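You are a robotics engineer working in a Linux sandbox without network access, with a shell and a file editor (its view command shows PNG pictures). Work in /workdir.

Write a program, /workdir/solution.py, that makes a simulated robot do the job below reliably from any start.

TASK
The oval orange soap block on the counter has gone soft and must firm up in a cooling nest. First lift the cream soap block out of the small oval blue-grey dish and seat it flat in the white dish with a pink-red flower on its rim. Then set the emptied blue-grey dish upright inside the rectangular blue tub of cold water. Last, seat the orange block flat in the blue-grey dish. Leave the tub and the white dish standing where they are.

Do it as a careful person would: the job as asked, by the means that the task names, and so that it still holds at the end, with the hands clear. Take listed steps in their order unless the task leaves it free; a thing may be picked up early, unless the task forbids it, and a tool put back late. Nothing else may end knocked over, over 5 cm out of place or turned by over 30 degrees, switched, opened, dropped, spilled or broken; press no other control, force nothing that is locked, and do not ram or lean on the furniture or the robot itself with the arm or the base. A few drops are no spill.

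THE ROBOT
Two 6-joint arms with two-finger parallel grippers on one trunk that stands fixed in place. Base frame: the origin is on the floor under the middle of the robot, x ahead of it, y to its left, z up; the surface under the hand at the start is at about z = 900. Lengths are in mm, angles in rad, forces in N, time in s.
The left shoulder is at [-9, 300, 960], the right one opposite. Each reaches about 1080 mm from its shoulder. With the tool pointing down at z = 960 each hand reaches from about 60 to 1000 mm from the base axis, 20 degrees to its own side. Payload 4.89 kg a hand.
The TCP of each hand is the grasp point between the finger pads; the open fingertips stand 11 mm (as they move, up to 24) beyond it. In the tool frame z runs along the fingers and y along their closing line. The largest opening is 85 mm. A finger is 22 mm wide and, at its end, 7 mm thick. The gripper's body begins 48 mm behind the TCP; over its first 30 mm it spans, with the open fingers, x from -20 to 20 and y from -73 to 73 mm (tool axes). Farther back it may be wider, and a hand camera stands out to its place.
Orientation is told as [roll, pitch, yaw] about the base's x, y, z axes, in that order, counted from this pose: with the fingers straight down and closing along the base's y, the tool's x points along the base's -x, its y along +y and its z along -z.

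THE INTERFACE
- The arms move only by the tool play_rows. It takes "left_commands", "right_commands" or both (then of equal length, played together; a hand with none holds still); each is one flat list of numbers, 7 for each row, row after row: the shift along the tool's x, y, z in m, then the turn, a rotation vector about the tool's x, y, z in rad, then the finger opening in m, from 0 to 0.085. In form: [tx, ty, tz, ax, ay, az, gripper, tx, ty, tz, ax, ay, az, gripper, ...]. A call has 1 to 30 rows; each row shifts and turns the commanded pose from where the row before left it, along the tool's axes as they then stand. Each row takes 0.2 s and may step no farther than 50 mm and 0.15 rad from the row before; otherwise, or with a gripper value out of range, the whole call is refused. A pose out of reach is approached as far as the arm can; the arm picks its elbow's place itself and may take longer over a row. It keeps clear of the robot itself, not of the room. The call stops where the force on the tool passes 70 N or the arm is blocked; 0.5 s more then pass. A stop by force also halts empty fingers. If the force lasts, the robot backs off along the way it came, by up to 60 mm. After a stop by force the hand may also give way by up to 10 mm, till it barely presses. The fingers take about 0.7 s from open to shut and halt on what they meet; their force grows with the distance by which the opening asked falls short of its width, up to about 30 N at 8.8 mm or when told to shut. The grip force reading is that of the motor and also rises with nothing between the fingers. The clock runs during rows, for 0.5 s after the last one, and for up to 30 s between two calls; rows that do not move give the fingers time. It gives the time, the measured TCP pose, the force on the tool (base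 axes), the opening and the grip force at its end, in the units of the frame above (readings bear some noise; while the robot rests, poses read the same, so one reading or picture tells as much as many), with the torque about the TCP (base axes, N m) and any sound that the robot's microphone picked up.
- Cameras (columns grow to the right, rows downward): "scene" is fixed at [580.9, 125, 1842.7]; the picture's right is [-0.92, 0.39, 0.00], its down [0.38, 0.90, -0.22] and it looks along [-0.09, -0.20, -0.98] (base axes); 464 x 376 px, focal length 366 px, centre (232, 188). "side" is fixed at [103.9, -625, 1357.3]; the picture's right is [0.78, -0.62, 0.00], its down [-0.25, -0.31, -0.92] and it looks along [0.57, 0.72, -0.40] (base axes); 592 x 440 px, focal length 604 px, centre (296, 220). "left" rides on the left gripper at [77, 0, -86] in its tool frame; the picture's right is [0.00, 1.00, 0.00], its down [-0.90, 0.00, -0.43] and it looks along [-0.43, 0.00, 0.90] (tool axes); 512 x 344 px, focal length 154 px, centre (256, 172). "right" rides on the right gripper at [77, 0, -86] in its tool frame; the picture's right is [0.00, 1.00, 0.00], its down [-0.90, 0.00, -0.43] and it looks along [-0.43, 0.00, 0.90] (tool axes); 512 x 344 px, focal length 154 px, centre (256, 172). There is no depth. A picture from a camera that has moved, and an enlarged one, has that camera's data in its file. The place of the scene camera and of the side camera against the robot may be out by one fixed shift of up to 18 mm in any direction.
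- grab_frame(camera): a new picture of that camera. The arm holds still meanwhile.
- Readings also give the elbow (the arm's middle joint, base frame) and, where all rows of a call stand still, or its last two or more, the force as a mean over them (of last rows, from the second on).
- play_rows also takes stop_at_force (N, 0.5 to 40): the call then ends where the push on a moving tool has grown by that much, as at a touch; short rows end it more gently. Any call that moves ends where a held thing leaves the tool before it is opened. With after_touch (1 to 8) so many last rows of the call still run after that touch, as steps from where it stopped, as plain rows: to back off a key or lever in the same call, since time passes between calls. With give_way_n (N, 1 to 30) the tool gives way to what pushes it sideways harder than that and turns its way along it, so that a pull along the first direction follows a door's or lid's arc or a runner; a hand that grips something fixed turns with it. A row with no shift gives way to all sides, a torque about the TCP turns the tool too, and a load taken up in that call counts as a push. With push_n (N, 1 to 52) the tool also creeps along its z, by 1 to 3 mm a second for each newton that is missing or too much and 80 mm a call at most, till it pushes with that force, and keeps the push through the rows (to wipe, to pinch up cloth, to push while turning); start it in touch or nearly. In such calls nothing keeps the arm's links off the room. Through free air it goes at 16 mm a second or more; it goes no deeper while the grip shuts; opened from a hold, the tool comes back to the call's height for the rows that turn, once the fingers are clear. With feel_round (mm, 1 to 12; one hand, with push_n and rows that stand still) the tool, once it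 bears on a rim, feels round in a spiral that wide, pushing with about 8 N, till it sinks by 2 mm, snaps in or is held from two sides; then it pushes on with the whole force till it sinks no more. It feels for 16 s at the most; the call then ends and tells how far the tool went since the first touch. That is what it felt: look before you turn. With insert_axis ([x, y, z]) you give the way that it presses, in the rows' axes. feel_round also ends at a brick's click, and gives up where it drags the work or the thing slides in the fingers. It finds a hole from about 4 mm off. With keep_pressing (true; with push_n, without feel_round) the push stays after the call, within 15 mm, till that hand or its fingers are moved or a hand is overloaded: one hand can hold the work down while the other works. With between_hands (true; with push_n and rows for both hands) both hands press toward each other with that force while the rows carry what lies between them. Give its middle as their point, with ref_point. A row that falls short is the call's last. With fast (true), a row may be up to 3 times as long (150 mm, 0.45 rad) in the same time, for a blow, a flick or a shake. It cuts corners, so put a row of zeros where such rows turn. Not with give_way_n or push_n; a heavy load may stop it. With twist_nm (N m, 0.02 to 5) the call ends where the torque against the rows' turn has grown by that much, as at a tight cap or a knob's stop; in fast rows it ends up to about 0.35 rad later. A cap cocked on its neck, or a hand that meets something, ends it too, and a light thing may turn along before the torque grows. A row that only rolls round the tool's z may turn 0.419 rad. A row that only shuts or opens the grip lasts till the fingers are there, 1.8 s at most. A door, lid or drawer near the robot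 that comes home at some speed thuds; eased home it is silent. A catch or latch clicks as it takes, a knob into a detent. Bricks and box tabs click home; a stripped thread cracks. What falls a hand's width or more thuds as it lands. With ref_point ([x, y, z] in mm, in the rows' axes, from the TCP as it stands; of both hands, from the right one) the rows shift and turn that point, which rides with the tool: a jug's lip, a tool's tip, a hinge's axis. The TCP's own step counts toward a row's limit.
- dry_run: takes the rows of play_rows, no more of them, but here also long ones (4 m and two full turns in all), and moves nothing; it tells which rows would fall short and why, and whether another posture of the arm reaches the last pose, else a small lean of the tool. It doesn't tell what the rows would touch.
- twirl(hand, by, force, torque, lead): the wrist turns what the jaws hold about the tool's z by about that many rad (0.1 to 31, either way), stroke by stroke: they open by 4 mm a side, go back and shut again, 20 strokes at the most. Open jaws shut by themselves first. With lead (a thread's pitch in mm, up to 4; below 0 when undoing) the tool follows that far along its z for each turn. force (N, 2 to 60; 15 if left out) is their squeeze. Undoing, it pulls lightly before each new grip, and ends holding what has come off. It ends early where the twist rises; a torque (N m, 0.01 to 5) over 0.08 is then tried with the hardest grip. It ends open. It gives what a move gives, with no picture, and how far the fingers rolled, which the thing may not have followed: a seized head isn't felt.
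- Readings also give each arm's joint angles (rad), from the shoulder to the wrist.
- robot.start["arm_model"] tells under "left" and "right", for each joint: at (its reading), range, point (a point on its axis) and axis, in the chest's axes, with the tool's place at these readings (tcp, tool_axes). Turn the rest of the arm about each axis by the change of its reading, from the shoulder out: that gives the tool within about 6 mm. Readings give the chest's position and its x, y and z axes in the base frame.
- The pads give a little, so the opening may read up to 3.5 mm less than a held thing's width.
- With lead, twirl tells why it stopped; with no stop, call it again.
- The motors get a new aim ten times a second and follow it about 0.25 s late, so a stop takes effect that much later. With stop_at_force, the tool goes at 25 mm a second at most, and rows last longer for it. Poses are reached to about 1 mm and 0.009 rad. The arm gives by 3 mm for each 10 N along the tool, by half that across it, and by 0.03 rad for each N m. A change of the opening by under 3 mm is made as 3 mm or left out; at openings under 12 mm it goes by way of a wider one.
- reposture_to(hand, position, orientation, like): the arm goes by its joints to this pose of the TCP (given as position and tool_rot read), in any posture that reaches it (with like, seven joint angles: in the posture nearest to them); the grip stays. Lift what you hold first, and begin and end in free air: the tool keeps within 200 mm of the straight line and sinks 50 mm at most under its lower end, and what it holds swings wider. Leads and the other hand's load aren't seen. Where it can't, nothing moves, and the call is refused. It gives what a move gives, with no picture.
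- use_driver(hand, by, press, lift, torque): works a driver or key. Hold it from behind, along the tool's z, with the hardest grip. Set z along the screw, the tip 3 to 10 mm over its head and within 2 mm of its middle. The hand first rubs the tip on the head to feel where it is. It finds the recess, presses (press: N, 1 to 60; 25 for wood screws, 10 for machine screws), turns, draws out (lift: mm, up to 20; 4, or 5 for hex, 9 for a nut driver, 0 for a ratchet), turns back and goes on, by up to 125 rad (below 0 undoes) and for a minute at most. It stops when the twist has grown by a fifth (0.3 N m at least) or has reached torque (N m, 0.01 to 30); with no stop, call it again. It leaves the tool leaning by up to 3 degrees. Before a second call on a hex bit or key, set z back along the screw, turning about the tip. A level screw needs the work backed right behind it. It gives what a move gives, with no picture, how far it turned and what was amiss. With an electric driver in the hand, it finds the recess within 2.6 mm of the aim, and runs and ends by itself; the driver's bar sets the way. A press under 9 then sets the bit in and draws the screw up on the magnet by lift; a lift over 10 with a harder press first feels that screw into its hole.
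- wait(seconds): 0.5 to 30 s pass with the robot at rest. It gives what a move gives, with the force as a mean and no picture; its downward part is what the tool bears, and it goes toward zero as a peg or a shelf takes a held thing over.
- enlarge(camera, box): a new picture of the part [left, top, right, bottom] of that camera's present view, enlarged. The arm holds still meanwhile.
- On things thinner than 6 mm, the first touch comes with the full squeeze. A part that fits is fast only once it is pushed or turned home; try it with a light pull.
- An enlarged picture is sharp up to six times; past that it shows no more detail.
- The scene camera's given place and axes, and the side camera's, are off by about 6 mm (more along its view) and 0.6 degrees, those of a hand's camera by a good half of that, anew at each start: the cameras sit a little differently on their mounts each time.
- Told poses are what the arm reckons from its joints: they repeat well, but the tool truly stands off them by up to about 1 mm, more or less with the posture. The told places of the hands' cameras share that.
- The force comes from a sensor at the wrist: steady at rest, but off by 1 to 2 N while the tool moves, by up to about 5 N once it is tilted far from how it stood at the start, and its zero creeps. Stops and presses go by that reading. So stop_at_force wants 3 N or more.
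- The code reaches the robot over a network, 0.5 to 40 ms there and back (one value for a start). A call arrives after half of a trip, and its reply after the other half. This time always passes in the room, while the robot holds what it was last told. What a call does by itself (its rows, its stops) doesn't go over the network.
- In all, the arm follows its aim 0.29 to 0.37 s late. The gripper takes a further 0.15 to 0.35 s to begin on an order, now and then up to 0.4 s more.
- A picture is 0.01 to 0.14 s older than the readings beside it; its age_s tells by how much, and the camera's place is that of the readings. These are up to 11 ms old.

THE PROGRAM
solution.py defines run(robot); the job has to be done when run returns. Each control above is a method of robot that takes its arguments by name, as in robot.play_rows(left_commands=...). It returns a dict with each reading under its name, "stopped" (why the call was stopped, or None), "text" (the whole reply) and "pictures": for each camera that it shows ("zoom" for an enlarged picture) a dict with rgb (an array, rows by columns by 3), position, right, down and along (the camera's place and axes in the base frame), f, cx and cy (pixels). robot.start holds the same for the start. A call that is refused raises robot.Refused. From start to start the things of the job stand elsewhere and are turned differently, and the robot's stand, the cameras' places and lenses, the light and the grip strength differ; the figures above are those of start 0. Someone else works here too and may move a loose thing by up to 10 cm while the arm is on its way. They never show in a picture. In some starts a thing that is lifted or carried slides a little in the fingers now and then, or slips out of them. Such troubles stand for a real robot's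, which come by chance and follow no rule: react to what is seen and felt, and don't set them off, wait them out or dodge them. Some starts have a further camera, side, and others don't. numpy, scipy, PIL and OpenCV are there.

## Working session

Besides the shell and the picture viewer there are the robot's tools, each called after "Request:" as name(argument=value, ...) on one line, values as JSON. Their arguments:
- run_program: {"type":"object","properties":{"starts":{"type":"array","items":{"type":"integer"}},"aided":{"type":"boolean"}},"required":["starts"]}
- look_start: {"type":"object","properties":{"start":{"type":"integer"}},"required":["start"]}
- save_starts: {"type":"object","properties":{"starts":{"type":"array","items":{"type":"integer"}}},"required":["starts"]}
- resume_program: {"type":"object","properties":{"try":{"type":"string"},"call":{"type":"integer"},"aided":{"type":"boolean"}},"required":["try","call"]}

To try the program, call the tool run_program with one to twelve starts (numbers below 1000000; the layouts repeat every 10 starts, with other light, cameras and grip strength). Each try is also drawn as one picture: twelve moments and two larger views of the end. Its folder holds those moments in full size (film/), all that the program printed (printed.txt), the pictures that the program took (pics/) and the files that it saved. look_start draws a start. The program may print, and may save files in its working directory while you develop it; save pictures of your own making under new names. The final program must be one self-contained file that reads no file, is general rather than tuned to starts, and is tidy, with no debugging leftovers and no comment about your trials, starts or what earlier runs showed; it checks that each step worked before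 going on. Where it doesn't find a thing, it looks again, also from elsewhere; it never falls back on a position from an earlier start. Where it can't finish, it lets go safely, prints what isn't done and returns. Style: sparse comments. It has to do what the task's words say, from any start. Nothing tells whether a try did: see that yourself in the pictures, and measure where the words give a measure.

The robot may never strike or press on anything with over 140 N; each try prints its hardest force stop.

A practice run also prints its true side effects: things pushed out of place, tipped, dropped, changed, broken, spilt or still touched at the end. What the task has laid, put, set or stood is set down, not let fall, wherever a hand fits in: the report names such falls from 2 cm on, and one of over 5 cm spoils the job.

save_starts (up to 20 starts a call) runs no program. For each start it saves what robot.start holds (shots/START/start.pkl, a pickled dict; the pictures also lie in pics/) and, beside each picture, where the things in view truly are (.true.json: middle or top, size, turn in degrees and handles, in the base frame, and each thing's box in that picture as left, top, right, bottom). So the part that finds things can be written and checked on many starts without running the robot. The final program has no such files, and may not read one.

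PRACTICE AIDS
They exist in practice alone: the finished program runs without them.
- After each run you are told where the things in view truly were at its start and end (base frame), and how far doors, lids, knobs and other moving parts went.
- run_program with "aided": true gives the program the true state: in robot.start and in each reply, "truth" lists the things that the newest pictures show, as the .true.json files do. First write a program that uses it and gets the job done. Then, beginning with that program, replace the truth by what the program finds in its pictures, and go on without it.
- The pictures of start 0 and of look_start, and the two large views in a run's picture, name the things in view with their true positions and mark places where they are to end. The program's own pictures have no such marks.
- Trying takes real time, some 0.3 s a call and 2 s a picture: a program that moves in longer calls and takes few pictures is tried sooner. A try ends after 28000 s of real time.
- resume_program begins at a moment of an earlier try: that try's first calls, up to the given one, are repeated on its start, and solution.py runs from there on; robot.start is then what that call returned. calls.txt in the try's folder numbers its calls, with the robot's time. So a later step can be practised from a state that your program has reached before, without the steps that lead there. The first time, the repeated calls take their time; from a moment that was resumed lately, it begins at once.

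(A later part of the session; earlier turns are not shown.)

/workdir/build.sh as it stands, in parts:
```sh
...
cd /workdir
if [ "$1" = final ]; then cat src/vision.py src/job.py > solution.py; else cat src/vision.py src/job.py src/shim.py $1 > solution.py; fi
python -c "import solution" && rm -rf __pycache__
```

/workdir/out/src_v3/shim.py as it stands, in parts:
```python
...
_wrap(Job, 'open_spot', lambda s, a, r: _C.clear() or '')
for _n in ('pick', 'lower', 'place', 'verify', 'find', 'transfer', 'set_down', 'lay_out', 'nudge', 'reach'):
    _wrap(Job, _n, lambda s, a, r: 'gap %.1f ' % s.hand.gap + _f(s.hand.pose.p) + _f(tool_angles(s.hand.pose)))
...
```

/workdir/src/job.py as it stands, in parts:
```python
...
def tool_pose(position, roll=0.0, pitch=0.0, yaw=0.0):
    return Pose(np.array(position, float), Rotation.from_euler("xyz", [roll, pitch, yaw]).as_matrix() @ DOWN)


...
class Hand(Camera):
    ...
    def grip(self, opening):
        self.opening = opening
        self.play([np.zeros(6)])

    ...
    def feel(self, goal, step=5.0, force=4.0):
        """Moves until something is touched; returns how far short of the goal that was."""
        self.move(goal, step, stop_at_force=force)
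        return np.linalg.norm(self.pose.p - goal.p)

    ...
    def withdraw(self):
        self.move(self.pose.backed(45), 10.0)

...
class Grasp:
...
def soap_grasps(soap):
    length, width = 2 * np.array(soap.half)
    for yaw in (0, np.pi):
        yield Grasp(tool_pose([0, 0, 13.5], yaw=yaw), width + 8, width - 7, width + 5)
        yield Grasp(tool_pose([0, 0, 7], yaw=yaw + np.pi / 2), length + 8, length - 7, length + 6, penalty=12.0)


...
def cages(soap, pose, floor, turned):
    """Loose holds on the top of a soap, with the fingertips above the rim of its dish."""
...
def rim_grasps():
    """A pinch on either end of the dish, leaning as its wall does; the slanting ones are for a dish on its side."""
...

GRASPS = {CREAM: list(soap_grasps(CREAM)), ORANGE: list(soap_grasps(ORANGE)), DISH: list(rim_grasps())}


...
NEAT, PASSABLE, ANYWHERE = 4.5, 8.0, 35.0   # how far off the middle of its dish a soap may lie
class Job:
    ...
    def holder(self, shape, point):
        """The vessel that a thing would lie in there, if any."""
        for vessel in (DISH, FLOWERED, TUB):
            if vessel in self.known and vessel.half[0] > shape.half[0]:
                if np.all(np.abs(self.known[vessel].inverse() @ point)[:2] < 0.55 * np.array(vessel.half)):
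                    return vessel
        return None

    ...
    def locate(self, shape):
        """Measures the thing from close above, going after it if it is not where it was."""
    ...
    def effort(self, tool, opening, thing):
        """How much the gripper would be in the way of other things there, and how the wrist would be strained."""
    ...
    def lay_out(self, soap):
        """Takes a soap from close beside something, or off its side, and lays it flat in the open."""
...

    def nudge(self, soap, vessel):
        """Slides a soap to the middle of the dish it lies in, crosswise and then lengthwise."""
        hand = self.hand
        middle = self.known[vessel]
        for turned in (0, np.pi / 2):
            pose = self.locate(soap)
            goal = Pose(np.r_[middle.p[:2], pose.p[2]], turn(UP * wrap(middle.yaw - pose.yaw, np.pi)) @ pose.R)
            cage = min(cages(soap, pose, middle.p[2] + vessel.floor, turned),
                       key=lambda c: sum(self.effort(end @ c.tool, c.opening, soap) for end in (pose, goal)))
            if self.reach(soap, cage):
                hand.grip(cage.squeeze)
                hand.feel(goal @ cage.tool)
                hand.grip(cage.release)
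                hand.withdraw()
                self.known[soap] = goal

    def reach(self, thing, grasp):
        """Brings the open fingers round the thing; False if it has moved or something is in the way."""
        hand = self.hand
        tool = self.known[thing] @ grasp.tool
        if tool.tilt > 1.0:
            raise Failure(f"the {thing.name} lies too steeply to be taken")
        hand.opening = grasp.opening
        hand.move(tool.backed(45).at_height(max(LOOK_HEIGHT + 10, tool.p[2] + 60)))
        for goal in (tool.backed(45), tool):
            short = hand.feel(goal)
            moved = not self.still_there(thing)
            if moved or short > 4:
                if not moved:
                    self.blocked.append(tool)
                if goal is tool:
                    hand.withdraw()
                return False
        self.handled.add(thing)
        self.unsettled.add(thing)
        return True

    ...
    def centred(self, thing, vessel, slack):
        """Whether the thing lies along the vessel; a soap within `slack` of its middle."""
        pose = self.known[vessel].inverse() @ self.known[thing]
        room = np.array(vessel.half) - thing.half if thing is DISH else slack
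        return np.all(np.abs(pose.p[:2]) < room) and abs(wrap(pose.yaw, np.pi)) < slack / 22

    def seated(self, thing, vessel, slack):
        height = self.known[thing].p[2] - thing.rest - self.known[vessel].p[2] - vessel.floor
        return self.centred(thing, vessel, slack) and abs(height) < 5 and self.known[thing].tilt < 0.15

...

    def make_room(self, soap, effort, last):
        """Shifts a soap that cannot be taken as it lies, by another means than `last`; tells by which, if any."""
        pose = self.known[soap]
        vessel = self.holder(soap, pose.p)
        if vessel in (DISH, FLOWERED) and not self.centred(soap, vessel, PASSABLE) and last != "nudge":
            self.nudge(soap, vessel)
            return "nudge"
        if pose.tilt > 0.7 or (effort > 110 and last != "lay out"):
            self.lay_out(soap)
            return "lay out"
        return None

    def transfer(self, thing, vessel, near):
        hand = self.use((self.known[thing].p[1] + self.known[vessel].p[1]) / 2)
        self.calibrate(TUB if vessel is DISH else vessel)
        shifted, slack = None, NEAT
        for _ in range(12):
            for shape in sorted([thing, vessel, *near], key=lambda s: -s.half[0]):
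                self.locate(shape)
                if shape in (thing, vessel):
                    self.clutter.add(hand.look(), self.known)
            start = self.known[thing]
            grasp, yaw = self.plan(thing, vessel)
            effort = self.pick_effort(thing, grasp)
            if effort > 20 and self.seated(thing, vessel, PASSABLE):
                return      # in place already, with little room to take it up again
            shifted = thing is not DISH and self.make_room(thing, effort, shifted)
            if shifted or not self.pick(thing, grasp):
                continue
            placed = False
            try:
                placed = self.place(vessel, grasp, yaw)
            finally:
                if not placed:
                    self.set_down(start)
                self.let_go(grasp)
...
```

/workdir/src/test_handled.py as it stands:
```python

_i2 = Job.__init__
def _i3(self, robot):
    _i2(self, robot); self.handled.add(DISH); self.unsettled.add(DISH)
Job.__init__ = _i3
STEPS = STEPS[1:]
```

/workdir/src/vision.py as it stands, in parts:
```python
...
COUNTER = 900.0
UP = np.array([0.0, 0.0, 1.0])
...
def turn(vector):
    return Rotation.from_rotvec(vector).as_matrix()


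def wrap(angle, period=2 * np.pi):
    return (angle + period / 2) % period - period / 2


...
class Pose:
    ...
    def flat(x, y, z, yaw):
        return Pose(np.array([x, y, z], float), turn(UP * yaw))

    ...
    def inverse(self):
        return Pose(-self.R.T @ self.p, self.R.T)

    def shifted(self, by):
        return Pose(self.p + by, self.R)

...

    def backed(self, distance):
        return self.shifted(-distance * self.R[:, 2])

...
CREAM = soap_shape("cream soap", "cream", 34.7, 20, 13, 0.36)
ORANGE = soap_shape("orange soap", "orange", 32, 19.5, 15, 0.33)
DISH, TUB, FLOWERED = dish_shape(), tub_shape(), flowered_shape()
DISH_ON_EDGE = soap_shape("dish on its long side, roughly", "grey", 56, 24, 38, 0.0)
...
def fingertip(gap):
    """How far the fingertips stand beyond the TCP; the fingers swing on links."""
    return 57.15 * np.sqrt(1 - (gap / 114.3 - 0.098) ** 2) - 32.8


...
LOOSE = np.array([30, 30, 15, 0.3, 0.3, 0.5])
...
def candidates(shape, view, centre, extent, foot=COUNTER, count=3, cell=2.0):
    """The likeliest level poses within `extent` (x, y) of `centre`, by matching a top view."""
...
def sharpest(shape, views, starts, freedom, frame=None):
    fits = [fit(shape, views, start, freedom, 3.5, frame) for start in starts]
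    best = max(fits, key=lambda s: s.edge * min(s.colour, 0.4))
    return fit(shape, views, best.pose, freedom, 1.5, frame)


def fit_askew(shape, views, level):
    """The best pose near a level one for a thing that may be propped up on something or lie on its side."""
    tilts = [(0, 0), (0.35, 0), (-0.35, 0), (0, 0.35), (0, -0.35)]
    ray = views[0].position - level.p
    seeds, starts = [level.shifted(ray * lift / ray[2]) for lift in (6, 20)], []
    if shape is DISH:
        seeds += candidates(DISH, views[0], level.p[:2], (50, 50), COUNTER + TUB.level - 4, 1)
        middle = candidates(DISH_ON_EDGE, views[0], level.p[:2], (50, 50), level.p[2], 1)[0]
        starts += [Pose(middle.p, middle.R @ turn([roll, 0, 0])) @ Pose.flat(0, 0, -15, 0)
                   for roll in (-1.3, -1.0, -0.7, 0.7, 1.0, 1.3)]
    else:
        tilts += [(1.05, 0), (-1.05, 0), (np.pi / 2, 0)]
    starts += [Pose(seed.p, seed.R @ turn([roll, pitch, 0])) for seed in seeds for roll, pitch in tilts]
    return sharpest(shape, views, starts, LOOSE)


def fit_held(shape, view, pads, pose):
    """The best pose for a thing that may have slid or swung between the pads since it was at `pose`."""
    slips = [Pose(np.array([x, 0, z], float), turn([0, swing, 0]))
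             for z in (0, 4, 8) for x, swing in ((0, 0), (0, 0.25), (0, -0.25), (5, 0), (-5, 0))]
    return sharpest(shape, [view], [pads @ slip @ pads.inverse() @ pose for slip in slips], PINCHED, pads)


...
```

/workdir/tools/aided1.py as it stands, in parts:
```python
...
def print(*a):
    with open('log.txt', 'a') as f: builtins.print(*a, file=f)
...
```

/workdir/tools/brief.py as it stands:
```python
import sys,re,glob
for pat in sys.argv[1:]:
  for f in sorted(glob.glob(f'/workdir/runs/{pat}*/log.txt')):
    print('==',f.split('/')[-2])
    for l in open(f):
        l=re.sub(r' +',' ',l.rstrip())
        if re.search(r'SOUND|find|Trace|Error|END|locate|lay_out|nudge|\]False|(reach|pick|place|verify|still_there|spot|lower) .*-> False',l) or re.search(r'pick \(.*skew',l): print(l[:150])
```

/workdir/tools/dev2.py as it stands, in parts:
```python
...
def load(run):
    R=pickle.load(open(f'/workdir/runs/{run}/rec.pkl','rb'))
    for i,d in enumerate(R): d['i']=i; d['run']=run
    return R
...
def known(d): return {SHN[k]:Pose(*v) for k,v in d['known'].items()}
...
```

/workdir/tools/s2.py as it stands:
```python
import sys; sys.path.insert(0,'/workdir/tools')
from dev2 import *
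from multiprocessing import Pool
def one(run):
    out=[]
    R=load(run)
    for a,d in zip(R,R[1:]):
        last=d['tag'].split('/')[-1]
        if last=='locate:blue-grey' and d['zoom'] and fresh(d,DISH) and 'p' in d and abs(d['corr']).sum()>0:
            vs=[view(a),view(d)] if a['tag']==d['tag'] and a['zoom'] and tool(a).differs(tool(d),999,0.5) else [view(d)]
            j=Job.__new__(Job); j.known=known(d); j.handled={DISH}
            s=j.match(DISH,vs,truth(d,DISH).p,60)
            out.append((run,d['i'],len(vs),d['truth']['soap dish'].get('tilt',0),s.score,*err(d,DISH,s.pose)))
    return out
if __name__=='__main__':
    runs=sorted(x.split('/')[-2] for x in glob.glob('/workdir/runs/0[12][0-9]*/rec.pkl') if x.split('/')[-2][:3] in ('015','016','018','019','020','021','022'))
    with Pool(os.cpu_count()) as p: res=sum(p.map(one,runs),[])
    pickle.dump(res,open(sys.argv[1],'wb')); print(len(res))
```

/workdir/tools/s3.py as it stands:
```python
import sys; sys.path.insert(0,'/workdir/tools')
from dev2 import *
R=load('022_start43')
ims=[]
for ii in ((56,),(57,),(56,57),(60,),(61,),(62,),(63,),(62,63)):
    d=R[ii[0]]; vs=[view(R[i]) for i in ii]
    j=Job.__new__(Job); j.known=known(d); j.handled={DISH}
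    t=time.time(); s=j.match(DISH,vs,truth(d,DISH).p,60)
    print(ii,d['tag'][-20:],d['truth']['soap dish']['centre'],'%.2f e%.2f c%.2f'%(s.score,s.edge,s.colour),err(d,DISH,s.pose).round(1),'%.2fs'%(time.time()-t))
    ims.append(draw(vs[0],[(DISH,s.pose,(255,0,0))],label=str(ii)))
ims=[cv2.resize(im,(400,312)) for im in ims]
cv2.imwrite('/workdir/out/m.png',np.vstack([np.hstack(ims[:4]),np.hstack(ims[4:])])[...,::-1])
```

```bash
cd /workdir; python tools/brief.py 025_start51 025_start54 | cut -c1-140; echo; awk '$1>85 && $1<150' runs/025_start51/log.txt | cut -c1-160 | head -32
```

```text
== 025_start51
 101.6 SOUND staged drop blue-grey dish 44
 101.6 #36 place (blue G0) -> False gap 0.0 [ 464.7 -97.1 1021.1][ 0.3 0. -1.5]
 128.9 #44 reach (blue-grey G0) -> False gap 20.1 [ 439.3 -143.9 1015.5][ 0.3 0. -1.5]
 128.9 #44 pick (blue-grey G0) -> False gap 20.1 [ 439.3 -143.9 1015.5][ 0.3 0. -1.5]
 206.0 END cpu 26
== 025_start54
 91.8 #35 place (blue G0) -> False gap 0.0 [471.1 19.8 997.2][ 0.3 -0. -1.6]
 131.8 SOUND staged drop blue-grey dish 53
 131.8 #43 place (blue G0) -> False gap 0.0 [ 503.3 -124.2 1029.8][ 0.3 0. -0. ]
 141.1 #47 locate (blue-grey) -> [494.5 -93.4 935.6 y113.5 t6.0] ERR [ 1.7 -9.6 9.8] y8.5 tt39
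 148.7 #49 still_there (blue-grey) -> False known ERR [-3.5 6.7 9.5] y-17.1 tt39
 148.7 #49 reach (blue-grey G0) -> False gap 20.5 [ 516.7 -164.2 1015.5][ 0.3 -0.1 0.4]
 148.7 #49 pick (blue-grey G0) -> False gap 20.5 [ 516.7 -164.2 1015.5][ 0.3 -0.1 0.4]
 156.4 #53 locate (blue-grey) -> [496.5 -89.5 932.1 y116.7 t13.0] ERR [ 3. -7.3 6. ] y11.7 tt39
 164.6 #55 still_there (blue-grey) -> False known ERR [ -1.7 -13.1 6.7] y-4.3 tt39
 164.6 #55 reach (blue-grey G0) -> False gap 20.5 [ 519.2 -168.1 1003.8][ 0.4 -0.2 0.4]
 164.6 #55 pick (blue-grey G0) -> False gap 20.5 [ 519.2 -168.1 1003.8][ 0.4 -0.2 0.4]
 172.5 #59 locate (blue-grey) -> [496.3 -89.8 932.5 y116.2 t13.5] ERR [ 2.8 -7.8 6.4] y11.2 tt39
 187.7 #62 pick (blue-grey G0) -> False gap 14.1 [ 518.3 -168.7 1004. ][ 0.4 -0.2 0.4]
 195.6 #66 locate (blue-grey) -> [495.3 -92.4 934.9 y114.0 t8.9] ERR [ 2.3 -9.3 9. ] y9.0 tt39
 203.0 #68 still_there (blue-grey) -> False known ERR [ -2.1 -12.5 9.1] y-4.0 tt39
 203.0 #68 reach (blue-grey G0) -> False gap 19.8 [ 517.8 -167.1 1010.8][ 0.4 -0.1 0.4]
 203.0 #68 pick (blue-grey G0) -> False gap 19.8 [ 517.8 -167.1 1010.8][ 0.4 -0.1 0.4]
 210.8 #72 locate (blue-grey) -> [496.1 -90.2 933.1 y117.4 t13.5] ERR [ 2.9 -8.3 7. ] y12.4 tt39
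 221.2 #75 reach (blue-grey G2) -> False gap 19.8 [ 452.3 -46.6 1047.5][-0.1 -0.2 0.4]
 221.2 #75 pick (blue-grey G2) -> False gap 19.8 [ 452.3 -46.6 1047.5][-0.1 -0.2 0.4]
 227.7 #79 locate (blue-grey) -> [491.4 -79.9 928.2 y113.2 t37.8] ERR [1.8 0.4 0.5] y9.2 tt36
 303.7 END cpu 41

  86.5     #34 still_there (blue-grey) -> True  known ERR [-1.7 -0.1  0.3] y-0.2 tt0
  89.3     #35 still_there (blue-grey) -> True  known ERR [-1.7 -0.1  0.3] y-0.2 tt0
  89.3    #35 reach (blue-grey G0) -> True gap 20.1 [470.  119.4 940. ][ 0.3 -0.  -1.6]
  90.9   #35 pick (blue-grey G0) -> True gap 5.7 [470.1 119.4 940.1][ 0.3 -0.  -1.6]
  93.0    #36 check_load () -> True gap 5.7 [528.2 120.5 982.0 y-0.2 t0.3]ERR [ 1.1  0.5 -0.7] y-0.2 tt1
 101.6    SOUND staged drop blue-grey dish 44
 101.6    #36 check_load () -> False gap 0.0 [522.6 -91.3 981.0 y4.9 t0.2]ERR [  -4.4 -211.3   -1.7] y4.9 tt1
 101.6   #36 place (blue G0) -> False gap 0.0 [ 464.7  -97.1 1021.1][ 0.3  0.  -1.5]
 101.6   #36 set_down () -> None gap 0.0 [ 464.7  -97.1 1021.1][ 0.3  0.  -1.5]
 108.1    #37 match (blue) -> [509.4 -135.7 900.0 y5.2 t0.0] s0.66 e0.70 c0.95 v1.00 ERR [-1.6 -0.7  0. ] y0.2 tt0
 109.3    #39 match (blue-grey) -> [515.0 -140.2 904.0 y0.7 t0.0] s0.28 e0.36 c0.77 v1.00 ERR [ 0.  -0.2  0.3] y-3.3 tt0
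 111.0    #40 match (blue-grey) -> [515.2 -139.8 904.0 y1.1 t0.0] s0.29 e0.37 c0.77 v1.00 ERR [0.2 0.2 0.3] y-2.9 tt0
 114.2    #41 match (blue-grey) -> [516.2 -139.8 904.0 y2.5 t0.0] s0.26 e0.34 c0.77 v1.00 ERR [1.2 0.2 0.3] y-1.5 tt0
 114.2   #42 plan (blue-grey blue) -> (G0 0.0) pick [13, 15, 96, 61] put [12, 27, 14, 12, 43, 10, 13, 11]
 125.3     #43 still_there (blue-grey) -> True  known ERR [1.2 0.2 0.3] y-1.5 tt0
 127.1     STOP stopped in row 6 (right hand): the force right [450.9, -142.9, 972.2] [0.3, -1.5, 1.3]
 127.1     #44 still_there (blue-grey) -> True  known ERR [0.2 0.2 0.3] y-1.5 tt0
 128.9    #44 reach (blue-grey G0) -> False gap 20.1 [ 439.3 -143.9 1015.5][ 0.3  0.  -1.5]
 128.9   #44 pick (blue-grey G0) -> False gap 20.1 [ 439.3 -143.9 1015.5][ 0.3  0.  -1.5]
 133.5    #45 match (blue) -> [510.4 -135.6 900.0 y5.2 t0.0] s0.67 e0.71 c0.95 v1.00 ERR [-0.6 -0.6  0. ] y0.2 tt0
 133.5    #47 match (blue-grey) -> [515.6 -139.7 904.0 y1.0 t0.0] s0.28 e0.36 c0.78 v1.00 ERR [-0.4  0.3  0.3] y-3.0 tt0
 136.9    #48 match (blue-grey) -> [517.0 -139.8 904.0 y2.9 t0.0] s0.26 e0.33 c0.77 v1.00 ERR [1.  0.2 0.3] y-1.1 tt0
 136.9   #49 plan (blue-grey blue) -> (G5 0.0) pick [14, 15, 96, 59] put [10, 27, 12, 12, 45, 10, 13, 11]
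 136.9  #49 transfer (blue-grey blue) -> None gap 85.2 [ 491.8 -140.1 1050.4][-0.   0.   1.2]
 139.9   #49 calibrate (blue) -> None [-1.3 -2.2 -2.2]True
 142.6    #50 match (blue) -> [510.2 -135.7 900.0 y5.2 t0.0] s0.68 e0.72 c0.95 v1.00 ERR [-0.8 -0.7  0. ] y0.2 tt0
 142.6    #51 match (blue-grey) -> [516.9 -140.1 904.0 y2.6 t0.0] s0.29 e0.37 c0.78 v1.00 ERR [ 0.9 -0.1  0.3] y-1.4 tt0
 146.0    #52 match (blue-grey) -> [517.0 -139.8 904.0 y3.2 t0.0] s0.27 e0.34 c0.78 v1.00 ERR [1.  0.2 0.3] y-0.8 tt0
 149.6    #54 match (orange) -> [589.1 -262.2 915.0 y127.2 t0.0] s0.68 e0.74 c0.91 v1.00 ERR [-0.9 -0.2  0. ] y-0.8 tt0
 149.6   #55 plan (orange blue-grey) -> (G2 3.1) pick [131, 273, 19, 12] put [0, 505, 3, 2, 505, 0, 2, 3]
```

```bash
cd /workdir; python - <<'E'
v=open('src/vision.py').read()
v=v.replace('''        seeds += candidates(DISH, views[0], level.p[:2], (50, 50), COUNTER + TUB.level - 4, 1)
''','''        tilts += [(0, 0.65), (0, -0.65)]
        seeds += candidates(DISH, views[0], level.p[:2], (50, 50), COUNTER + TUB.level - 4, 1)
''')
open('src/vision.py','w').write(v)
E
sed -e "s/022_start43/025_start54/" -e "s/for ii in .*/for ii in ((46,),(47,),(46,47),(52,),(53,),(52,53),(58,59),(65,66)):/" tools/s3.py > tools/s4.py; python tools/s4.py
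```

```text
(46,) lue/locate:blue-grey [492.0, -85.0, 940.0] 0.25 e0.43 c0.58 [ 10.4   0.3  -7.9  88.5 -14.6] 0.58s
(47,) lue/locate:blue-grey [492.0, -85.0, 940.0] 0.41 e0.47 c0.86 [  0.8   2.    0.2  -5.4 -20.9] 0.67s
(46, 47) lue/locate:blue-grey [492.0, -85.0, 940.0] 0.18 e0.35 c0.51 [  1.7  -9.6   9.8   8.5 -33. ] 0.96s
(52,) lue/locate:blue-grey [492.0, -85.0, 940.0] 0.33 e0.47 c0.70 [ 11.4  -3.7 -21.4 -71.8 -17.9] 0.59s
(53,) lue/locate:blue-grey [492.0, -85.0, 940.0] 0.42 e0.49 c0.86 [  0.8   1.8   0.4  -3.9 -22.9] 0.60s
(52, 53) lue/locate:blue-grey [492.0, -85.0, 940.0] 0.19 e0.37 c0.51 [  3.   -7.3   6.   11.7 -26. ] 0.99s
(58, 59) lue/locate:blue-grey [492.0, -85.0, 940.0] 0.19 e0.38 c0.50 [  2.8  -7.8   6.4  11.1 -25.5] 1.06s
(65, 66) lue/locate:blue-grey [492.0, -85.0, 940.0] 0.24 e0.41 c0.58 [  6.7  -1.7 -10.5  -6.6   5. ] 1.00s
```

View /workdir/out/m.png

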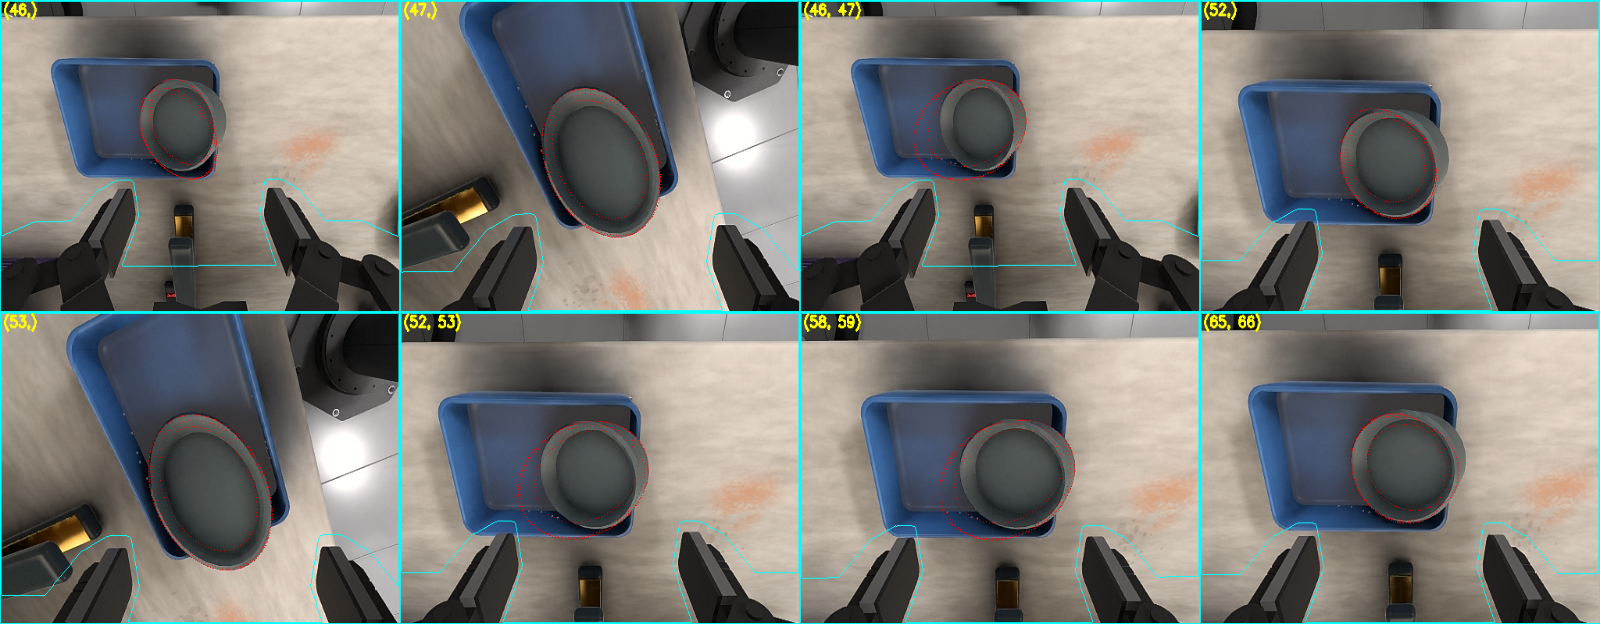

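```bash
cd /workdir; python - <<'E'
v=open('src/vision.py').read()
old=v[v.index('def fit_askew'):v.index('def fit_held')]
new='''def fit_askew(shape, views, level):
    """The best pose near a level one for a thing that may be propped up on something or lie on its side."""
    def near(model, view, foot):
        return candidates(model, view, level.p[:2], (50, 50), foot, 1)[0]

    tilts = [(0, 0), (0.35, 0), (-0.35, 0), (0, 0.35), (0, -0.35)]
    if shape is DISH:
        rims = [near(DISH, view, COUNTER + lift).shifted(DISH.level * UP) for view in views for lift in (18, 42)]
        middle = near(DISH_ON_EDGE, views[0], level.p[2])
        starts = [rim.tipped(*tilt).backed(DISH.level) for rim in rims for tilt in tilts + [(0, 0.7), (0, -0.7)]]
        starts += [middle.tipped(roll, 0).backed(DISH.level / 2) for roll in (-1.3, -1.0, -0.7, 0.7, 1.0, 1.3)]
    else:
        ray = views[0].position - level.p
        starts = [level.shifted(ray * lift / ray[2]).tipped(*tilt)
                  for lift in (6, 20) for tilt in tilts + [(1.05, 0), (-1.05, 0), (np.pi / 2, 0)]]
    return sharpest(shape, views, starts, LOOSE)


'''
v=v.replace(old,new)
v=v.replace('''    def backed(self, distance):''','''    def tipped(self, roll, pitch):
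        return Pose(self.p, self.R @ turn([roll, pitch, 0]))

    def backed(self, distance):''')
open('src/vision.py','w').write(v)
E
python tools/s4.py; sed -i "s/'022'))/'022','025'))/" tools/s2.py; python tools/s2.py out/s2_new.pkl
python - <<'E'
import pickle,numpy as np
b=pickle.load(open('/workdir/out/s2_new.pkl','rb'))
def bad(r): return np.abs(r[5:8]).max()>4 or abs(r[9])>6 or r[4]<0.12
print('bad',sum(map(bad,b)),'flat',sum(r[3]<3 for r in b),'askew two-view',sum(r[3]>=3 and r[2]==2 for r in b))
for y in b:
    if bad(y): print(y[0],y[1],y[2],'tt',y[3],'| new %.2f'%y[4],np.round(y[5:],0))
E
```

```text
(46,) lue/locate:blue-grey [492.0, -85.0, 940.0] 0.30 e0.45 c0.67 [ -9.    5.3  10.   45.2 -14.7] 0.52s
(47,) lue/locate:blue-grey [492.0, -85.0, 940.0] 0.37 e0.53 c0.70 [ 0.1  0.5  1.4 12.4  0.7] 0.58s
(46, 47) lue/locate:blue-grey [492.0, -85.0, 940.0] 0.42 e0.54 c0.78 [ 0.4  0.7  0.5 12.1 -0.7] 1.17s
(52,) lue/locate:blue-grey [492.0, -85.0, 940.0] 0.20 e0.35 c0.57 [ 12.1  -2.2 -21.7 -67.8 -39. ] 0.52s
(53,) lue/locate:blue-grey [492.0, -85.0, 940.0] 0.37 e0.54 c0.69 [ 0.2  0.1  1.6 12.8  1. ] 0.55s
(52, 53) lue/locate:blue-grey [492.0, -85.0, 940.0] 0.40 e0.56 c0.72 [ 0.6  0.7  0.1 11.2 -0.3] 1.29s
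(58, 59) lue/locate:blue-grey [492.0, -85.0, 940.0] 0.40 e0.56 c0.71 [ 0.4  1.   0.3 11.3  0. ] 1.34s
(65, 66) lue/locate:blue-grey [492.0, -85.0, 940.0] 0.40 e0.55 c0.72 [ 0.8  0.9  0.  10.8 -0.1] 1.30s
285
bad 11 flat 247 askew two-view 15
022_start46 49 1 tt 34 | new 0.15 [ 2.  7. 11.  4. 41.]
022_start48 65 1 tt 65 | new 0.35 [-8.  4.  6. -4. -2.]
022_start48 100 1 tt 65 | new 0.31 [-1. -2. -8. 12. -1.]
022_start48 149 1 tt 65 | new 0.31 [-0. -2. -8. 12. -1.]
025_start54 46 1 tt 39 | new 0.30 [ -9.   5.  10.  45. -15.]
025_start54 52 1 tt 39 | new 0.20 [ 12.  -2. -22. -68. -39.]
025_start54 65 1 tt 39 | new 0.37 [ -2.  -2.   4. -88. -14.]
025_start54 78 1 tt 36 | new 0.41 [  2.   5.  -0. -37.  -2.]
025_start55 39 1 tt 40 | new 0.27 [  6.  -0. -13. -33.   3.]
025_start57 39 1 tt 44 | new 0.34 [-8. -4.  4.  9. 30.]
025_start57 45 1 tt 44 | new 0.34 [ 2. -2. -4.  2. -1.]
```

```bash
cd /workdir; python - <<'E'
j=open('src/job.py').read()
j=j.replace('''GRASPS = {CREAM: list(soap_grasps(CREAM)), ORANGE: list(soap_grasps(ORANGE)), DISH: list(rim_grasps())}
''','''def spreads():
    """Loose holds on the dish from within, along its length."""
    for yaw in (-np.pi / 2, np.pi / 2):
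        yield Grasp(tool_pose([0, 0, DISH.floor + 4 + fingertip(50)], yaw=yaw), 50, 70, 50)


GRASPS = {CREAM: list(soap_grasps(CREAM)), ORANGE: list(soap_grasps(ORANGE)), DISH: list(rim_grasps())}
''')
old=j[j.index('    def nudge(self'):j.index('    def reach(self')]
new='''    def slide(self, thing, holds, goal):
        """Takes the thing to the goal without lifting it, in the best of those loose holds."""
        hand, ends = self.hand, (self.known[thing], goal)
        hold = min(holds, key=lambda option: sum(self.effort(end @ option.tool, option.opening, thing) for end in ends))
        if self.reach(thing, hold):
            hand.grip(hold.squeeze)
            hand.feel(goal @ hold.tool)
            hand.grip(hold.release)
            hand.withdraw()
            self.known[thing] = goal

    def nudge(self, soap, vessel):
        """Slides a soap to the middle of the dish it lies in, crosswise and then lengthwise."""
        middle = self.known[vessel]
        for turned in (0, np.pi / 2):
            pose = self.locate(soap)
            goal = Pose(np.r_[middle.p[:2], pose.p[2]], turn(UP * wrap(middle.yaw - pose.yaw, np.pi)) @ pose.R)
            self.slide(soap, cages(soap, pose, middle.p[2] + vessel.floor, turned), goal)

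'''
j=j.replace(old,new)
old=j[j.index('    def make_room(self'):j.index('    def transfer(self')]
new='''    def make_room(self, thing, effort, last):
        """Shifts a thing that cannot be taken as it lies, by another means than `last`; tells by which, if any."""
        pose = self.known[thing]
        if thing is DISH:
            in_tub = self.known[TUB].inverse() @ pose
            if self.seated(DISH, TUB, PASSABLE) and abs(in_tub.p[0]) < 9 and last != "slide":
                aside = Pose.flat(np.copysign(13, in_tub.p[0]), 0, TUB.floor, in_tub.yaw)
                self.slide(DISH, spreads(), self.known[TUB] @ aside)
                return "slide"
            return None
        vessel = self.holder(thing, pose.p)
        if vessel in (DISH, FLOWERED) and not self.centred(thing, vessel, PASSABLE) and last != "nudge":
            self.nudge(thing, vessel)
            return "nudge"
        if pose.tilt > 0.7 or (effort > 110 and last != "lay out"):
            self.lay_out(thing)
            return "lay out"
        return None

'''
j=j.replace(old,new)
j=j.replace('''            if effort > 20 and self.seated(thing, vessel, PASSABLE):
                return      # in place already, with little room to take it up again
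            shifted = thing is not DISH and self.make_room(thing, effort, shifted)
''','''            if effort > (100 if thing is DISH else 20) and self.seated(thing, vessel, PASSABLE):
                return      # in place already, with no room to take it up again
            shifted = self.make_room(thing, effort, shifted)
''')
open('src/job.py','w').write(j)
s=open('src/shim.py').read().replace("'nudge', 'reach')","'nudge', 'reach', 'slide')")
open('src/shim.py','w').write(s)
E
./build.sh src/test_handled.py; awk '$2>98 && $2<109' runs/025_start51/calls.txt
```

```text
74 98.7 s play_rows
75 100.4 s play_rows
76 101.6 s play_rows
77 102.9 s play_rows
78 104.6 s play_rows
79 108.1 s play_rows
80 108.1 s enlarge
81 108.2 s grab_frame
```

Request:
resume_program(try="025_start51", call=78, aided=true)

```text
start 51: the program ran to its end; ended at 236 s after 103 calls; force stops 0; side effects: none; picture: runs/026_start51/film.png
truly, at the start (base frame, mm): milk soap bar middle [530.0, 120.0, 929.0], turned 178.0 degrees; flower dish top [451.0, 261.0, 906.0], turned -29.0 degrees; soap dish middle [530.0, 120.0, 914.0], turned 90.0 degrees; tablet tub top [511.0, -135.0, 904.0], turned -175.0 degrees; honey soap bar middle [590.0, -262.0, 915.0], turned 128.0 degrees; grey dish top [530.0, 120.0, 916.0], turned 90.0 degrees; laundry tablet tub middle [511.0, -135.0, 925.0], turned -175.0 degrees; make-up mirror head middle [819.0, 310.0, 1150.0], turned to 0.0 degrees (shut -35.0, open 35.0); make-up sponge middle [519.0, 420.0, 914.0]; flowered soap dish middle [451.0, 261.0, 912.0], turned -29.0 degrees; clothes peg jaw middle [467.0, -348.0, 905.0], turned to -0.0 degrees (shut 0.0, open 11.0); make-up mirror switch middle [773.0, 310.0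, 925.0], turned to -7.0 degrees (shut -7.0, open 7.0); clothes peg middle [472.0, -352.0, 905.0], turned -130.0 degrees; face powder compact lid middle [599.0, 540.0, 915.0], turned to -0.0 degrees (shut 0.0, open 150.0); face powder compact middle [599.0, 540.0, 905.0], turned -78.0 degrees; heated roller middle [752.0, -229.0, 973.0], turned -90.0 degrees
truly, at the end (base frame, mm): milk soap bar middle [451.0, 261.0, 919.0], turned -119.0 degrees; flower dish top [451.0, 261.0, 906.0], turned -30.0 degrees; soap dish middle [519.0, -134.0, 918.0], turned 96.0 degrees; tablet tub top [509.0, -136.0, 904.0], turned -175.0 degrees; honey soap bar middle [520.0, -133.0, 935.0], turned -177.0 degrees; grey dish top [519.0, -134.0, 920.0], turned 96.0 degrees; clothes peg jaw middle [467.0, -348.0, 905.0], turned to -0.0 degrees (shut 0.0, open 11.0); clothes peg middle [472.0, -352.0, 905.0], turned -130.0 degrees; make-up sponge middle [519.0, 420.0, 914.0]; clothes peg jaw middle [496.0, -451.0, 905.0], turned to -0.0 degrees (shut 0.0, open 11.0); clothes peg middle [502.0, -449.0, 905.0], turned -70.0 degrees; flowered soap dish middle [451.0, 261.0, 912.0], turned -30.0 degrees; heated roller middle [629.0, -360.0, 929.0], turned -90.0 degrees; face powder compact lid middle [599.0, 540.0, 915.0], turned to -0.0 degrees (shut 0.0, open 150.0); face powder compact middle [599.0, 540.0, 905.0], turned -78.0 degrees; laundry tablet tub middle [509.0, -136.0, 925.0], turned -175.0 degrees
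truly, parts that move: make-up mirror head turns from -35 (shut) to 35 (open) degrees: 0 at the start, 0 to 0 on the way, 0 at the end; clothes peg jaw turns from 0 (shut) to 11 (open) degrees: -0 at the start, -0 to -0 on the way, -0 at the end; make-up mirror switch turns from -7 (shut) to 7 (open) degrees: -7 at the start, -7 to -7 on the way, -7 at the end; face powder compact lid turns from 0 (shut) to 150 (open) degrees: -0 at the start, -0 to -0 on the way, -0 at the end; straightener top arm turns from 0 (shut) to 9 (open) degrees: 9 at the start, 9 to 9 on the way, 9 at the end; roller heater lid turns from 0 (shut) to 100 (open) degrees: -0 at the start, -0 to -0 on the way, -0 at the end; clothes peg jaw turns from 0 (shut) to 11 (open) degrees: -0 at the start, -0 to -0 on the way, -0 at the end; clothes peg jaw turns from 0 (shut) to 11 (open) degrees: -0 at the start, -0 to -0 on the way, -0 at the end
Done: blue-grey dish into the blue tub
Done: orange soap into the blue-grey dish
```

```bash
cd /workdir; cut -c1-165 runs/026_start51/log.txt | sed -n 6,40p
```

```text
 116.9     #8 match (blue) -> [508.3 -133.2 900.0 y5.2 t0.0] s0.69 e0.72 c0.95 v1.00 ERR [-2.7  1.8  0. ] y0.2 tt0
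 127.3   #11 calibrate (blue) -> None [-1.4 -2.3 -2.2]True
 130.8    #12 match (blue) -> [509.8 -135.7 900.0 y5.2 t0.0] s0.68 e0.72 c0.95 v1.00 ERR [-1.2 -0.7  0. ] y0.2 tt0
 130.8    #14 match (blue-grey) -> [515.5 -140.0 904.0 y0.5 t0.0] s0.32 e0.40 c0.80 v1.00 ERR [ 0.5 -0.   0.3] y-3.5 tt0
 134.3    #15 match (blue-grey) -> [516.4 -139.9 904.0 y2.0 t0.0] s0.29 e0.36 c0.81 v1.00 ERR [1.4 0.1 0.3] y-2.0 tt0
 134.3   #16 plan (blue-grey blue) -> (G0 0.0) pick [16, 17, 101, 64] put [12, 27, 14, 12, 45, 10, 13, 11]
 146.3     #17 still_there (blue-grey) -> True  known ERR [1.4 0.1 0.3] y-2.0 tt0
 149.1     #18 still_there (blue-grey) -> True  known ERR [1.4 0.1 0.3] y-2.0 tt0
 149.1    #18 reach (blue-grey Gskew) -> True gap 50.4 [ 516.8 -139.5  944.8][ 0.   0.  -1.5]
 154.6   #18 slide (blue-grey) -> None gap 50.4 [ 522.5 -134.5  989.9][-0.   0.  -1.5]
 159.2    #19 match (blue) -> [509.7 -135.9 900.0 y5.2 t0.0] s0.69 e0.72 c0.95 v1.00 ERR [-1.3 -0.9  0. ] y0.2 tt0
 159.2    #21 match (blue-grey) -> [517.7 -139.1 904.0 y2.7 t0.0] s0.32 e0.40 c0.80 v1.00 ERR [ 0.7 -0.1  0.3] y-2.3 tt0
 162.7    #22 match (blue-grey) -> [518.3 -139.0 904.0 y3.6 t0.0] s0.29 e0.37 c0.80 v1.00 ERR [1.3 0.  0.3] y-1.4 tt0
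 162.7   #23 plan (blue-grey blue) -> (G0 0.0) pick [11, 13, 113, 67] put [12, 27, 14, 12, 43, 10, 13, 11]
 174.8     #24 still_there (blue-grey) -> True  known ERR [1.3 0.  0.3] y-1.4 tt0
 177.4     #25 still_there (blue-grey) -> True  known ERR [2.3 0.  0.3] y-1.4 tt0
 177.4    #25 reach (blue-grey G0) -> True gap 19.5 [ 460.1 -142.2  944.5][ 0.3 -0.  -1.5]
 178.9   #25 pick (blue-grey G0) -> True gap 5.7 [ 460.1 -142.3  944.4][ 0.3  0.  -1.5]
 180.9    #26 check_load () -> True gap 5.7 [517.8 -139.1 982.1 y3.6 t0.5]ERR [ 0.8 -1.2 -0.6] y-0.4 tt1
 182.1     #27 check_load () -> True gap 5.7 [520.2 -134.8 981.2 y5.1 t0.3]ERR [ 1.2 -0.8 -0.5] y-0.9 tt0
 182.1     #28 still_there (blue) -> True  known ERR [0.7 0.1 0. ] y0.2 tt0
 184.3     #29 check_load () -> True gap 5.7 [519.5 -135.5 960.3 y5.1 t0.3]ERR [ 0.4 -0.5 -0.4] y-0.9 tt1
 184.3     #30 still_there (blue) -> True  known ERR [0.7 0.1 0. ] y0.2 tt0
 189.7     STOP stopped in row 8 (right hand): the force right [461.9, -139.6, 944.1] [0.1, -0.9, 0.3]
 189.7    #30 lower (blue) -> True gap 5.7 [ 461.9 -139.6  944.1][ 0.3  0.  -1.5]
 189.7   #30 place (blue G0) -> True gap 5.7 [ 461.9 -139.6  944.1][ 0.3  0.  -1.5]
 198.0     #31 match (blue) -> [508.4 -135.9 900.0 y5.1 t0.0] s0.68 e0.71 c0.95 v1.00 ERR [-0.6  0.1  0. ] y0.1 tt0
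 198.0     #32 match (blue-grey) -> [520.0 -133.7 904.0 y3.2 t0.0] s0.33 e0.41 c0.81 v1.00 ERR [1.  0.3 0.3] y-2.8 tt0
 198.0   #32 verify (blue-grey blue) -> True gap 85.2 [ 510.3 -135.9 1049. ][-0.  0.  0.]
 198.0  #32 transfer (blue-grey blue) -> None gap 85.2 [ 510.3 -135.9 1049. ][-0.  0.  0.]
 199.7   #32 calibrate (blue) -> None [-1.4 -2.3 -2.2]True
 199.7    #33 match (blue) -> [508.4 -136.0 900.0 y5.1 t0.0] s0.68 e0.71 c0.96 v1.00 ERR [-0.6  0.   0. ] y0.1 tt0
 199.7    #34 match (blue-grey) -> [519.7 -133.7 904.0 y2.9 t0.0] s0.32 e0.41 c0.79 v1.00 ERR [0.7 0.3 0.3] y-3.1 tt0
 202.2    #36 match (orange) -> [589.6 -262.3 915.0 y127.2 t0.0] s0.70 e0.76 c0.91 v1.00 ERR [-0.4 -0.3  0. ] y-0.8 tt0
 202.2   #37 plan (orange blue-grey) -> (G2 3.1) pick [127, 274, 17, 12] put [0, 507, 3, 2, 507, 0, 2, 3]
```

```bash
cd /workdir; ls runs | tail -3; diff <(cat out/src_v3/vision.py out/src_v3/job.py) <(cat src/vision.py src/job.py) | grep -c '^[<>]'; sed -i 's/fingertip(50)\], yaw=yaw), 50, 70, 50)/fingertip(50)], yaw=yaw), 50, 76, 50)/' src/job.py; grep -n -A4 "def spreads" src/job.py; ./build.sh src/test_handled.py
```

```text
025_start58
025_start59
026_start51
89
185:def spreads():
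186-    """Loose holds on the dish from within, along its length."""
187-    for yaw in (-np.pi / 2, np.pi / 2):
188-        yield Grasp(tool_pose([0, 0, DISH.floor + 4 + fingertip(50)], yaw=yaw), 50, 76, 50)
189-
```

Request:
resume_program(try="025_start51", call=78, aided=true)

```text
start 51: the program ran to its end; ended at 236 s after 103 calls; force stops 0; side effects: none; picture: runs/027_start51/film.png
truly, at the start (base frame, mm): milk soap bar middle [530.0, 120.0, 929.0], turned 178.0 degrees; flower dish top [451.0, 261.0, 906.0], turned -29.0 degrees; soap dish middle [530.0, 120.0, 914.0], turned 90.0 degrees; tablet tub top [511.0, -135.0, 904.0], turned -175.0 degrees; honey soap bar middle [590.0, -262.0, 915.0], turned 128.0 degrees; grey dish top [530.0, 120.0, 916.0], turned 90.0 degrees; laundry tablet tub middle [511.0, -135.0, 925.0], turned -175.0 degrees; make-up mirror head middle [819.0, 310.0, 1150.0], turned to 0.0 degrees (shut -35.0, open 35.0); make-up sponge middle [519.0, 420.0, 914.0]; flowered soap dish middle [451.0, 261.0, 912.0], turned -29.0 degrees; clothes peg jaw middle [467.0, -348.0, 905.0], turned to -0.0 degrees (shut 0.0, open 11.0); make-up mirror switch middle [773.0, 310.0, 925.0], turned to -7.0 degrees (shut -7.0, open 7.0); clothes peg middle [472.0, -352.0, 905.0], turned -130.0 degrees; face powder compact lid middle [599.0, 540.0, 915.0], turned to -0.0 degrees (shut 0.0, open 150.0); face powder compact middle [599.0, 540.0, 905.0], turned -78.0 degrees; heated roller middle [752.0, -229.0, 973.0], turned -90.0 degrees
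truly, at the end (base frame, mm): milk soap bar middle [451.0, 261.0, 919.0], turned -119.0 degrees; flower dish top [451.0, 261.0, 906.0], turned -30.0 degrees; soap dish middle [519.0, -135.0, 918.0], turned 96.0 degrees; tablet tub top [511.0, -135.0, 904.0], turned -175.0 degrees; honey soap bar middle [521.0, -134.0, 935.0], turned -175.0 degrees; grey dish top [519.0, -135.0, 920.0], turned 96.0 degrees; clothes peg jaw middle [467.0, -348.0, 905.0], turned to -0.0 degrees (shut 0.0, open 11.0); clothes peg middle [472.0, -352.0, 905.0], turned -130.0 degrees; make-up sponge middle [519.0, 420.0, 914.0]; clothes peg jaw middle [496.0, -451.0, 905.0], turned to -0.0 degrees (shut 0.0, open 11.0); clothes peg middle [502.0, -449.0, 905.0], turned -70.0 degrees; flowered soap dish middle [451.0, 261.0, 912.0], turned -30.0 degrees; heated roller middle [629.0, -360.0, 929.0], turned -90.0 degrees; face powder compact lid middle [599.0, 540.0, 915.0], turned to -0.0 degrees (shut 0.0, open 150.0); face powder compact middle [599.0, 540.0, 905.0], turned -78.0 degrees; laundry tablet tub middle [511.0, -135.0, 925.0], turned -175.0 degrees
truly, parts that move: make-up mirror head turns from -35 (shut) to 35 (open) degrees: 0 at the start, 0 to 0 on the way, 0 at the end; clothes peg jaw turns from 0 (shut) to 11 (open) degrees: -0 at the start, -0 to -0 on the way, -0 at the end; make-up mirror switch turns from -7 (shut) to 7 (open) degrees: -7 at the start, -7 to -7 on the way, -7 at the end; face powder compact lid turns from 0 (shut) to 150 (open) degrees: -0 at the start, -0 to -0 on the way, -0 at the end; straightener top arm turns from 0 (shut) to 9 (open) degrees: 9 at the start, 9 to 9 on the way, 9 at the end; roller heater lid turns from 0 (shut) to 100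 (open) degrees: -0 at the start, -0 to -0 on the way, -0 at the end; hair unit top drawer slides from 0 (shut) to 343 (open) mm: 0 at the start, 0 to 0 on the way, 0 at the end; roller heater switch turns from -7 (shut) to 7 (open) degrees: -7 at the start, -7 to -7 on the way, -7 at the end
Done: blue-grey dish into the blue tub
Done: orange soap into the blue-grey dish
```

```bash
cd /workdir; d=$(ls -d runs/* | tail -1); echo $d; cut -c1-165 $d/log.txt | sed -n 8,34p
```

```text
runs/027_start51
 130.8    #12 match (blue) -> [509.4 -135.7 900.0 y5.1 t0.0] s0.69 e0.72 c0.95 v1.00 ERR [-1.6 -0.7  0. ] y0.1 tt0
 130.8    #14 match (blue-grey) -> [515.3 -140.0 904.0 y0.4 t0.0] s0.31 e0.39 c0.80 v1.00 ERR [ 0.3 -0.   0.3] y-3.6 tt0
 134.3    #15 match (blue-grey) -> [516.2 -139.8 904.0 y2.1 t0.0] s0.29 e0.36 c0.79 v1.00 ERR [1.2 0.2 0.3] y-1.9 tt0
 134.3   #16 plan (blue-grey blue) -> (G0 0.0) pick [13, 14, 100, 65] put [10, 25, 12, 12, 45, 10, 13, 11]
 146.0     #17 still_there (blue-grey) -> True  known ERR [1.2 0.2 0.3] y-1.9 tt0
 148.6     #18 still_there (blue-grey) -> True  known ERR [1.2 0.2 0.3] y-1.9 tt0
 148.6    #18 reach (blue-grey Gskew) -> True gap 50.4 [ 516.2 -139.2  945. ][ 0.   0.  -1.5]
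 154.3   #18 slide (blue-grey) -> None gap 50.4 [ 522.3 -134.3  989.8][ 0.   0.  -1.5]
 158.9    #19 match (blue) -> [509.4 -135.6 900.0 y5.2 t0.0] s0.68 e0.71 c0.95 v1.00 ERR [-1.6 -0.6  0. ] y0.2 tt0
 158.9    #21 match (blue-grey) -> [518.2 -138.7 904.0 y3.7 t0.0] s0.31 e0.40 c0.79 v1.00 ERR [-0.8  0.3  0.3] y-2.3 tt0
 162.4    #22 match (blue-grey) -> [519.6 -138.7 904.0 y5.0 t0.0] s0.30 e0.38 c0.80 v1.00 ERR [0.6 0.3 0.3] y-1.0 tt0
 162.4   #23 plan (blue-grey blue) -> (G0 0.0) pick [9, 10, 123, 74] put [10, 27, 12, 12, 47, 10, 13, 11]
 174.3     #24 still_there (blue-grey) -> True  known ERR [0.6 0.3 0.3] y-1.0 tt0
 177.2     #25 still_there (blue-grey) -> True  known ERR [0.6 0.3 0.3] y-1.0 tt0
 177.2    #25 reach (blue-grey G0) -> True gap 20.1 [ 461.4 -144.3  945.1][ 0.3  0.  -1.5]
 178.8   #25 pick (blue-grey G0) -> True gap 6.0 [ 461.4 -144.3  945.2][ 0.3  0.  -1.5]
 180.9    #26 check_load () -> True gap 6.0 [519.4 -138.9 980.5 y5.0 t0.1]ERR [ 0.4  0.1 -0.2] y-1.0 tt0
 182.1     #27 check_load () -> True gap 6.0 [519.2 -134.8 981.8 y5.0 t0.1]ERR [1.2 0.2 0.1] y-1.0 tt0
 182.1     #28 still_there (blue) -> True  known ERR [-1.6 -0.6  0. ] y0.2 tt0
 184.2     #29 check_load () -> True gap 6.0 [519.4 -134.9 960.3 y5.5 t0.5]ERR [ 0.3  0.  -0.4] y-0.5 tt1
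 184.2     #30 still_there (blue) -> True  known ERR [-1.6 -0.6  0. ] y0.2 tt0
 189.4     STOP stopped in row 8 (right hand): the force right [461.9, -140.7, 945.2] [0.2, -0.9, 0.6]
 189.4    #30 lower (blue) -> True gap 6.0 [ 461.9 -140.7  945.2][ 0.3  0.  -1.5]
 189.4   #30 place (blue G0) -> True gap 6.0 [ 461.9 -140.7  945.2][ 0.3  0.  -1.5]
 197.3     #31 match (blue) -> [509.6 -135.6 900.0 y5.2 t0.0] s0.68 e0.72 c0.95 v1.00 ERR [-1.4 -0.6  0. ] y0.2 tt0
 197.3     #32 match (blue-grey) -> [520.7 -135.1 904.0 y5.4 t0.0] s0.33 e0.42 c0.79 v1.00 ERR [ 1.7 -0.1  0.3] y-0.6 tt0
 197.3   #32 verify (blue-grey blue) -> True gap 85.2 [ 510.  -135.4 1049.7][0. 0. 0.]
```

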